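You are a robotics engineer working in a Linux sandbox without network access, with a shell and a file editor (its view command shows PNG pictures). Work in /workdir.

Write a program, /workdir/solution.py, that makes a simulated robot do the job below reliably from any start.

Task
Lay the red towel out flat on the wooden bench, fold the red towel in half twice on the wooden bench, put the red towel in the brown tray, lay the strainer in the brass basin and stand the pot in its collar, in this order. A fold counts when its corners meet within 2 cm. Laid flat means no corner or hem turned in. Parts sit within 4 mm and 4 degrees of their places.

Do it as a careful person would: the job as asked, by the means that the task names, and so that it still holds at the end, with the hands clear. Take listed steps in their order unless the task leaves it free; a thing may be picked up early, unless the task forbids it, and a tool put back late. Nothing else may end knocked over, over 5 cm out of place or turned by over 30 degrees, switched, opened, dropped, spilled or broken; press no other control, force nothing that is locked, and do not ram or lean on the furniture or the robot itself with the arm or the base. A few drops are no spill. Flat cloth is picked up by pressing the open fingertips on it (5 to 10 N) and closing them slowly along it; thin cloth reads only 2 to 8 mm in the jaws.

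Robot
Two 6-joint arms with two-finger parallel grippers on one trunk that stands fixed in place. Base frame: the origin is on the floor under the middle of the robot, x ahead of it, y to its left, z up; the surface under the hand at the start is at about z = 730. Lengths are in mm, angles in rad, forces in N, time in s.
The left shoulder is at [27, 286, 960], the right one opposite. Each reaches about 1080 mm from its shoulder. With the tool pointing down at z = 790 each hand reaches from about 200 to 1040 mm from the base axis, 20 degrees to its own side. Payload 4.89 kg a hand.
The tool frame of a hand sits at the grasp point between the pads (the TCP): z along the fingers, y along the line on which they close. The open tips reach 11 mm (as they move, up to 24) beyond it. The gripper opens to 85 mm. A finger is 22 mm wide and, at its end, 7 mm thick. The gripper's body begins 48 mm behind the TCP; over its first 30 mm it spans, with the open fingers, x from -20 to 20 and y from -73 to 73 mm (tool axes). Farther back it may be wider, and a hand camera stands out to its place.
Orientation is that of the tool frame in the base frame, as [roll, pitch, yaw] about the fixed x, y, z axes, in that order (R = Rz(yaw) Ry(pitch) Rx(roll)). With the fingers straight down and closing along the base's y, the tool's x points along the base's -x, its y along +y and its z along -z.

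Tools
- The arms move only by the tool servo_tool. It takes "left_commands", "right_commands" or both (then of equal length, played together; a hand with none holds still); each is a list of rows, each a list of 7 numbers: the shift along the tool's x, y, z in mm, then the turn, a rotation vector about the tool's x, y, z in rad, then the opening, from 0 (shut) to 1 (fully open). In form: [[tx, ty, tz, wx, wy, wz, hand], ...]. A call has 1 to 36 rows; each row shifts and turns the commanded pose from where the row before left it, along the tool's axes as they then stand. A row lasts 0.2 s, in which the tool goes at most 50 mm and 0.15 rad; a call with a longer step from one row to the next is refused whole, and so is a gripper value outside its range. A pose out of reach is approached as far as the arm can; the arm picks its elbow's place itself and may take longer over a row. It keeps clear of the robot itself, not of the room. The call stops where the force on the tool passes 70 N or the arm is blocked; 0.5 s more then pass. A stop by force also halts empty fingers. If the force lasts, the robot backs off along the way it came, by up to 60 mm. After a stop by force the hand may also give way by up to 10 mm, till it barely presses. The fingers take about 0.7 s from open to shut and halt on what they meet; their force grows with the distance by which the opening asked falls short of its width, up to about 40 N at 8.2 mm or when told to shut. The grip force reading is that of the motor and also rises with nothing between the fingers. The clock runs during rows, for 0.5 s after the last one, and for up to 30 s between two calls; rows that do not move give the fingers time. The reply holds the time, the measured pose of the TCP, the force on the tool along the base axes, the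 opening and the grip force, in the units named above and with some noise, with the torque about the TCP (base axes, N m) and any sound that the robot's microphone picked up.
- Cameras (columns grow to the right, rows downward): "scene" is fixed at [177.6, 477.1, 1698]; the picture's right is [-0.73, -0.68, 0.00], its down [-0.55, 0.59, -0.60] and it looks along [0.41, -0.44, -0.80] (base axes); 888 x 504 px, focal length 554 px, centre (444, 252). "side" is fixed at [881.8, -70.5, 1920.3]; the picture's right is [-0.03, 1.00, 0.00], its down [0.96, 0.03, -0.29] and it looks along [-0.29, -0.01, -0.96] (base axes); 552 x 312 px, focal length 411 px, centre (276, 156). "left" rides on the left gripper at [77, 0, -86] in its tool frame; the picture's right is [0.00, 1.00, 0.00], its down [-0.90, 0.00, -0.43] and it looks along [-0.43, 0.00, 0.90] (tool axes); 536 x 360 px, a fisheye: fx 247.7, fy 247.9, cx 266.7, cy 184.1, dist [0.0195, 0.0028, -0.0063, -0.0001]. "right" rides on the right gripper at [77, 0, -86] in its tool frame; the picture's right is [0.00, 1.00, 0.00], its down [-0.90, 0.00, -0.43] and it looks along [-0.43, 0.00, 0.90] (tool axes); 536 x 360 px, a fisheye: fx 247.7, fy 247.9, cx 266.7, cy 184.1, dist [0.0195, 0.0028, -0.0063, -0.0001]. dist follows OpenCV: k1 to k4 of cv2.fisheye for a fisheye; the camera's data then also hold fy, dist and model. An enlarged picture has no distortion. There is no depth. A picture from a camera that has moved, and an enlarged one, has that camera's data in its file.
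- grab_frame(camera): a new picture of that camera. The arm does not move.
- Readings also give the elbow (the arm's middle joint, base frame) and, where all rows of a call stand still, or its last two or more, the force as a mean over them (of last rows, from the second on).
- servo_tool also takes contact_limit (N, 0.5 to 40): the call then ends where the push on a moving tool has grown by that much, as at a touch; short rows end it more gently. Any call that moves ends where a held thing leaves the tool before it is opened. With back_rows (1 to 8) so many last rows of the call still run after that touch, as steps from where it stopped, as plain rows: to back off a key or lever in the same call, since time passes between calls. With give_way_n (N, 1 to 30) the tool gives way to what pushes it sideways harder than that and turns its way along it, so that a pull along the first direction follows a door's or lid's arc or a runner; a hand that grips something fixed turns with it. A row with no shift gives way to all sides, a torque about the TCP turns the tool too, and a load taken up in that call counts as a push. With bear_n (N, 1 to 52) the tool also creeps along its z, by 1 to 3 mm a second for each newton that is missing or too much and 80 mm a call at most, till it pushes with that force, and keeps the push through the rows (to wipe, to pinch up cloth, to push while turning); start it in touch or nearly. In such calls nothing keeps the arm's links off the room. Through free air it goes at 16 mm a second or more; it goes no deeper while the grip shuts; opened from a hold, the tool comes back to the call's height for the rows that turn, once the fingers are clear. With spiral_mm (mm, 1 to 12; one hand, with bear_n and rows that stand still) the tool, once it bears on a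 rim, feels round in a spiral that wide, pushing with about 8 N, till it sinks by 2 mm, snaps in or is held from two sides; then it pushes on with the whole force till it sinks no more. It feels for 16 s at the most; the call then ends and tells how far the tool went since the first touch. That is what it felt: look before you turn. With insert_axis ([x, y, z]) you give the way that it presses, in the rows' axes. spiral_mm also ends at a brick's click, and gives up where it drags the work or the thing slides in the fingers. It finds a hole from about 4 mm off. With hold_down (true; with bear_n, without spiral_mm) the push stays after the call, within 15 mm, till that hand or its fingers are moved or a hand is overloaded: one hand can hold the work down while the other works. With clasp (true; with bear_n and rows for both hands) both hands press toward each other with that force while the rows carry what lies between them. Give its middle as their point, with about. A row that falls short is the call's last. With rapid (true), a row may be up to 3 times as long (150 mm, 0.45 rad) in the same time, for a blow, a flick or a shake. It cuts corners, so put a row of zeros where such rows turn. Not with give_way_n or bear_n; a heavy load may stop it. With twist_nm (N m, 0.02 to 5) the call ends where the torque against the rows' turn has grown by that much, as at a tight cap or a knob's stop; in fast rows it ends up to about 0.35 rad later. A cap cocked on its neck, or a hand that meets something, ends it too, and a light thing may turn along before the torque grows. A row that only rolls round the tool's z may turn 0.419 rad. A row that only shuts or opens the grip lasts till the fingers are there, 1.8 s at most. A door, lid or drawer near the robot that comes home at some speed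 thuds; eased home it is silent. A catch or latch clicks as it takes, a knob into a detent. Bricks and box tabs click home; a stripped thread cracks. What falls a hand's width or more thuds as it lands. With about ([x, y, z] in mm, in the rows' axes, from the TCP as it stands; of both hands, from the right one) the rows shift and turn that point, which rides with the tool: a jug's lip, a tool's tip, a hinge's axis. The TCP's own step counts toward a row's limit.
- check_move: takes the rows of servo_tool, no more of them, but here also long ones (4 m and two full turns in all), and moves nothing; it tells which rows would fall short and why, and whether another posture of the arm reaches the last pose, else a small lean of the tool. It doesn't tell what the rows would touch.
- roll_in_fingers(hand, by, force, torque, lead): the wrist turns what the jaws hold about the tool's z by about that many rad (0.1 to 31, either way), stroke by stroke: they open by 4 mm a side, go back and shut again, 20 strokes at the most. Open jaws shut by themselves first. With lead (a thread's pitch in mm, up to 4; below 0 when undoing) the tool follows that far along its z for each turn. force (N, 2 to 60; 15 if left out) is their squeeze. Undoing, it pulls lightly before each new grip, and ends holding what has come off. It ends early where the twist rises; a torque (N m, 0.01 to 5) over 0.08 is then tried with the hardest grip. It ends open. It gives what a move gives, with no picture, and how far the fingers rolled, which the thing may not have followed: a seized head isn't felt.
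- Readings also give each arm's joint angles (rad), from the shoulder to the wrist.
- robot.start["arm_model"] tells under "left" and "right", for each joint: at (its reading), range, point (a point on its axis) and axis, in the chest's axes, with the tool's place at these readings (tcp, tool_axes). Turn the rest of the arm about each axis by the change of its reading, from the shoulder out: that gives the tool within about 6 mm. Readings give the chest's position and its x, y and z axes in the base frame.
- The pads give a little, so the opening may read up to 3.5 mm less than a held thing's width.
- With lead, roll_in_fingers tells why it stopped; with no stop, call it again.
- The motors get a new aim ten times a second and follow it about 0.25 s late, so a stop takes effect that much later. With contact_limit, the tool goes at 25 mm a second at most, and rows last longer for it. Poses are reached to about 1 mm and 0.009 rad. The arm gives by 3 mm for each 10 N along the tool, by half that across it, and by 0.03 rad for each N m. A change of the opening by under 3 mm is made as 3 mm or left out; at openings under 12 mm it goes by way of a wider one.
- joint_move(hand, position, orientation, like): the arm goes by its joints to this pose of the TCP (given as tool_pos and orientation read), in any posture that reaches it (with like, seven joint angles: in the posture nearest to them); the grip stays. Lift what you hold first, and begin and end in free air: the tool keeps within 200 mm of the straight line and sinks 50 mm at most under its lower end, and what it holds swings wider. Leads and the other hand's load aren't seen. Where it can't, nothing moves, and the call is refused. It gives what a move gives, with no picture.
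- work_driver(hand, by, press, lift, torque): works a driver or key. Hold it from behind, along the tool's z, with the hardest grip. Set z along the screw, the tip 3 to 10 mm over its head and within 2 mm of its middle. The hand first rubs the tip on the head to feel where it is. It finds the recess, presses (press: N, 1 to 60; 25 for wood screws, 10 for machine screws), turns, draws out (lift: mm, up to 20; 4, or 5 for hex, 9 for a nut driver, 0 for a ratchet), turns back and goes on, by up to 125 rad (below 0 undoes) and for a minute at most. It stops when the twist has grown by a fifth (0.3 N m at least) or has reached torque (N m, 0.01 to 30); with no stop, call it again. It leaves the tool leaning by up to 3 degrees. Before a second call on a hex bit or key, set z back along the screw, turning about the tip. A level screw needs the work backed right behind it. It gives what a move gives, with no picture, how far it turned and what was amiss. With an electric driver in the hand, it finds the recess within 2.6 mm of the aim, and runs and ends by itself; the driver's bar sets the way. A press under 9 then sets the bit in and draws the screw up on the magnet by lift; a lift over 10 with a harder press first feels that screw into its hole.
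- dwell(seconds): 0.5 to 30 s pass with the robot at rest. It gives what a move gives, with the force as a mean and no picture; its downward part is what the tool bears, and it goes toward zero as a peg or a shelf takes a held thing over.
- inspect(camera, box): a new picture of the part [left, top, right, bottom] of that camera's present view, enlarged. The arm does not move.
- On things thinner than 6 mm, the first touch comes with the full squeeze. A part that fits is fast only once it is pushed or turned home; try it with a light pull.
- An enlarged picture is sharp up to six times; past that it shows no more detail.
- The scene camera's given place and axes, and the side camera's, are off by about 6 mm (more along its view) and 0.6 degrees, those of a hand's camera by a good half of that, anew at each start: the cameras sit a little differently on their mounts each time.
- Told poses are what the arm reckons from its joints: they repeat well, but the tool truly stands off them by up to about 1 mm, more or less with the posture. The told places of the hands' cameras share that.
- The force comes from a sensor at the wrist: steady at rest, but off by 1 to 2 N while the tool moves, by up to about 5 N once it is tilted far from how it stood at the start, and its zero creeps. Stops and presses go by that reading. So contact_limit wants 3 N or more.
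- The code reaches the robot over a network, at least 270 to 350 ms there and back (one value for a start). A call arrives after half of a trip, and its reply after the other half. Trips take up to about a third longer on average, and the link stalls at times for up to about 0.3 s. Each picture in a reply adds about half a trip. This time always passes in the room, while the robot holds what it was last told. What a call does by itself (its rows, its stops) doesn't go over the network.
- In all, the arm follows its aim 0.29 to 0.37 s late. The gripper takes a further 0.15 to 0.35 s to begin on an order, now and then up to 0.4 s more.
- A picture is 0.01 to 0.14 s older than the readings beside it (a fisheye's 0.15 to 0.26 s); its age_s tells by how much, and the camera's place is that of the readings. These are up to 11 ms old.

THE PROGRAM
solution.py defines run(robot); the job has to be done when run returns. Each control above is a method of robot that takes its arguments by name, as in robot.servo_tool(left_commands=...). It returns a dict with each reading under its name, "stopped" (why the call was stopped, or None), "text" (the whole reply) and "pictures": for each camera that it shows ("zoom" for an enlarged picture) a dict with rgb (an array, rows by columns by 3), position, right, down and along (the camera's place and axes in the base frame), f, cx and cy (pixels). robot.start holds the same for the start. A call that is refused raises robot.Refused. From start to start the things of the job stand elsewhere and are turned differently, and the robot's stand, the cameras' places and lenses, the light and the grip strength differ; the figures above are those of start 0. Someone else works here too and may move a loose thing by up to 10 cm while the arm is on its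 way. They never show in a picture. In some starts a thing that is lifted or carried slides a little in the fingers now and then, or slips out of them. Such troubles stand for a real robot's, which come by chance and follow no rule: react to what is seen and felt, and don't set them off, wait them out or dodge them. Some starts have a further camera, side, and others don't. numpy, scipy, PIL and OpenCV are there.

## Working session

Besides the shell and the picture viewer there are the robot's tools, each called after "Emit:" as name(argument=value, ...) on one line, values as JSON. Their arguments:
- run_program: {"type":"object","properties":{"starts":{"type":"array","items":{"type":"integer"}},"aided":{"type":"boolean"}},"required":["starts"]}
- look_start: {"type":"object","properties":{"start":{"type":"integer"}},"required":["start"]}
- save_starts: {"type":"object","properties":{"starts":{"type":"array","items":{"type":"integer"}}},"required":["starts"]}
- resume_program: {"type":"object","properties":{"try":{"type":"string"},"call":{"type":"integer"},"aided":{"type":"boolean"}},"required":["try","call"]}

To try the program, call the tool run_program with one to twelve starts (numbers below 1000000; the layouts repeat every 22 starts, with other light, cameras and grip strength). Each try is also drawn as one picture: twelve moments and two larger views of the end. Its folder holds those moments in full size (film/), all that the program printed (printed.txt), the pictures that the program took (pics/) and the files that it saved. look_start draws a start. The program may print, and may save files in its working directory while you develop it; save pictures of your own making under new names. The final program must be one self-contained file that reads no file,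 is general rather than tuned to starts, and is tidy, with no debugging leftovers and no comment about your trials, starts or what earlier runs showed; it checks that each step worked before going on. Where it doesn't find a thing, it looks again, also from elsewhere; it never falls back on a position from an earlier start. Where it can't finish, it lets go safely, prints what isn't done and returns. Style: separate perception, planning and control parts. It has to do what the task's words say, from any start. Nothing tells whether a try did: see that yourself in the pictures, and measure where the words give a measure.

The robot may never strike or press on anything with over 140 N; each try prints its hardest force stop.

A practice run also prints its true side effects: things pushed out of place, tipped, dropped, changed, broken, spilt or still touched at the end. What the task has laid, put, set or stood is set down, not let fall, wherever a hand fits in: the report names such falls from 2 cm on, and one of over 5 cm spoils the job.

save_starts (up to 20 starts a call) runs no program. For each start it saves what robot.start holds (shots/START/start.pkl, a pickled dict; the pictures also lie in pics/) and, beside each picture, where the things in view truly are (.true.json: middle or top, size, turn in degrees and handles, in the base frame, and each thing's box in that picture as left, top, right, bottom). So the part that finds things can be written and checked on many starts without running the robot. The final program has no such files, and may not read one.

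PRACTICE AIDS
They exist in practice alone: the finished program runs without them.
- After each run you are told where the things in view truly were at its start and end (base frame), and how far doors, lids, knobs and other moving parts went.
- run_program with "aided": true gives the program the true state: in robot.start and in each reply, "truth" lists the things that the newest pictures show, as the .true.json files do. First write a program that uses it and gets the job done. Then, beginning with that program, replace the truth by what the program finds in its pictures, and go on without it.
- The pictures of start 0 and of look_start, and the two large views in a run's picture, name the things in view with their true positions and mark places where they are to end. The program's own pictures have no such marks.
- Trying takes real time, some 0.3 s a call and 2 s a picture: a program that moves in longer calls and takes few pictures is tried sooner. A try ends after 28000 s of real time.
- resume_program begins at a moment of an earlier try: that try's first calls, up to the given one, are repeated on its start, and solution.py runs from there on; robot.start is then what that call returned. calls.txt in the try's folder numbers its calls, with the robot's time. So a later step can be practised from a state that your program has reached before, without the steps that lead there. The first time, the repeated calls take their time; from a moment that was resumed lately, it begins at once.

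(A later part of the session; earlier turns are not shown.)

View /workdir/dev/m.png

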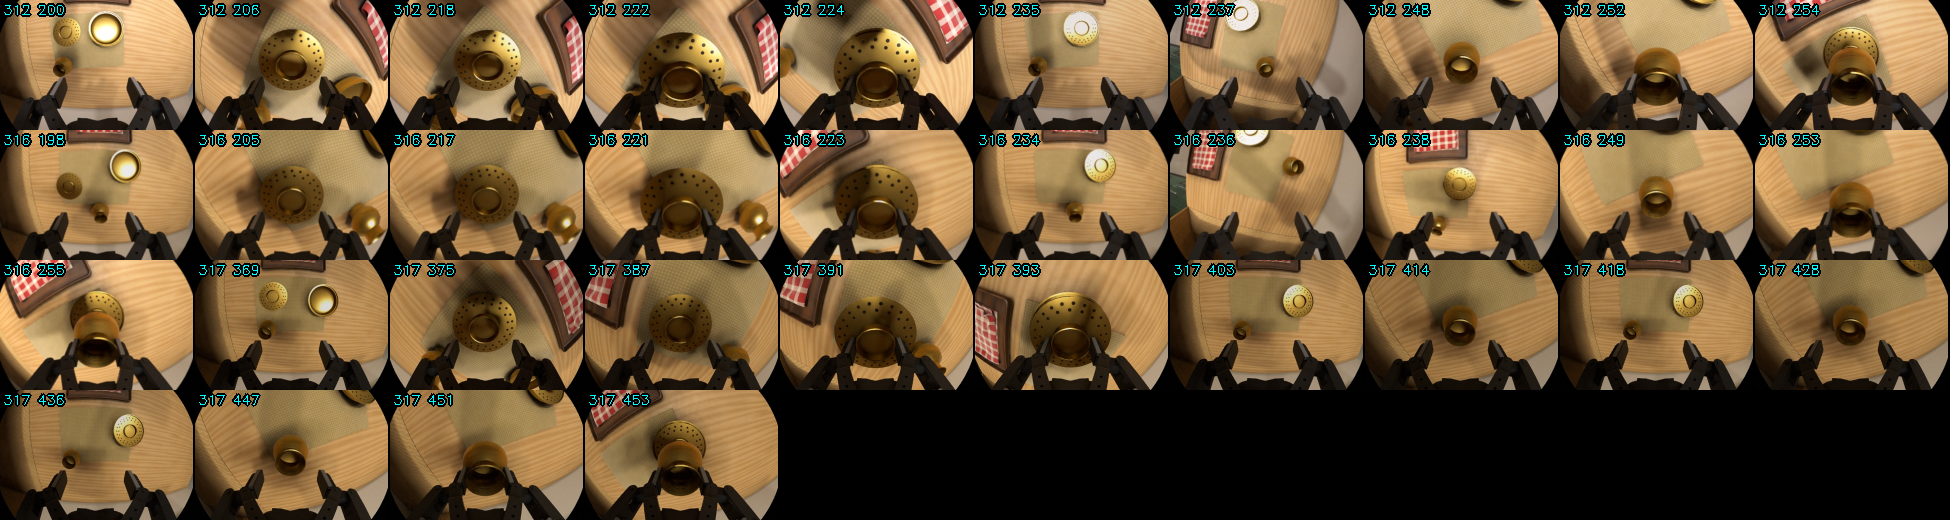

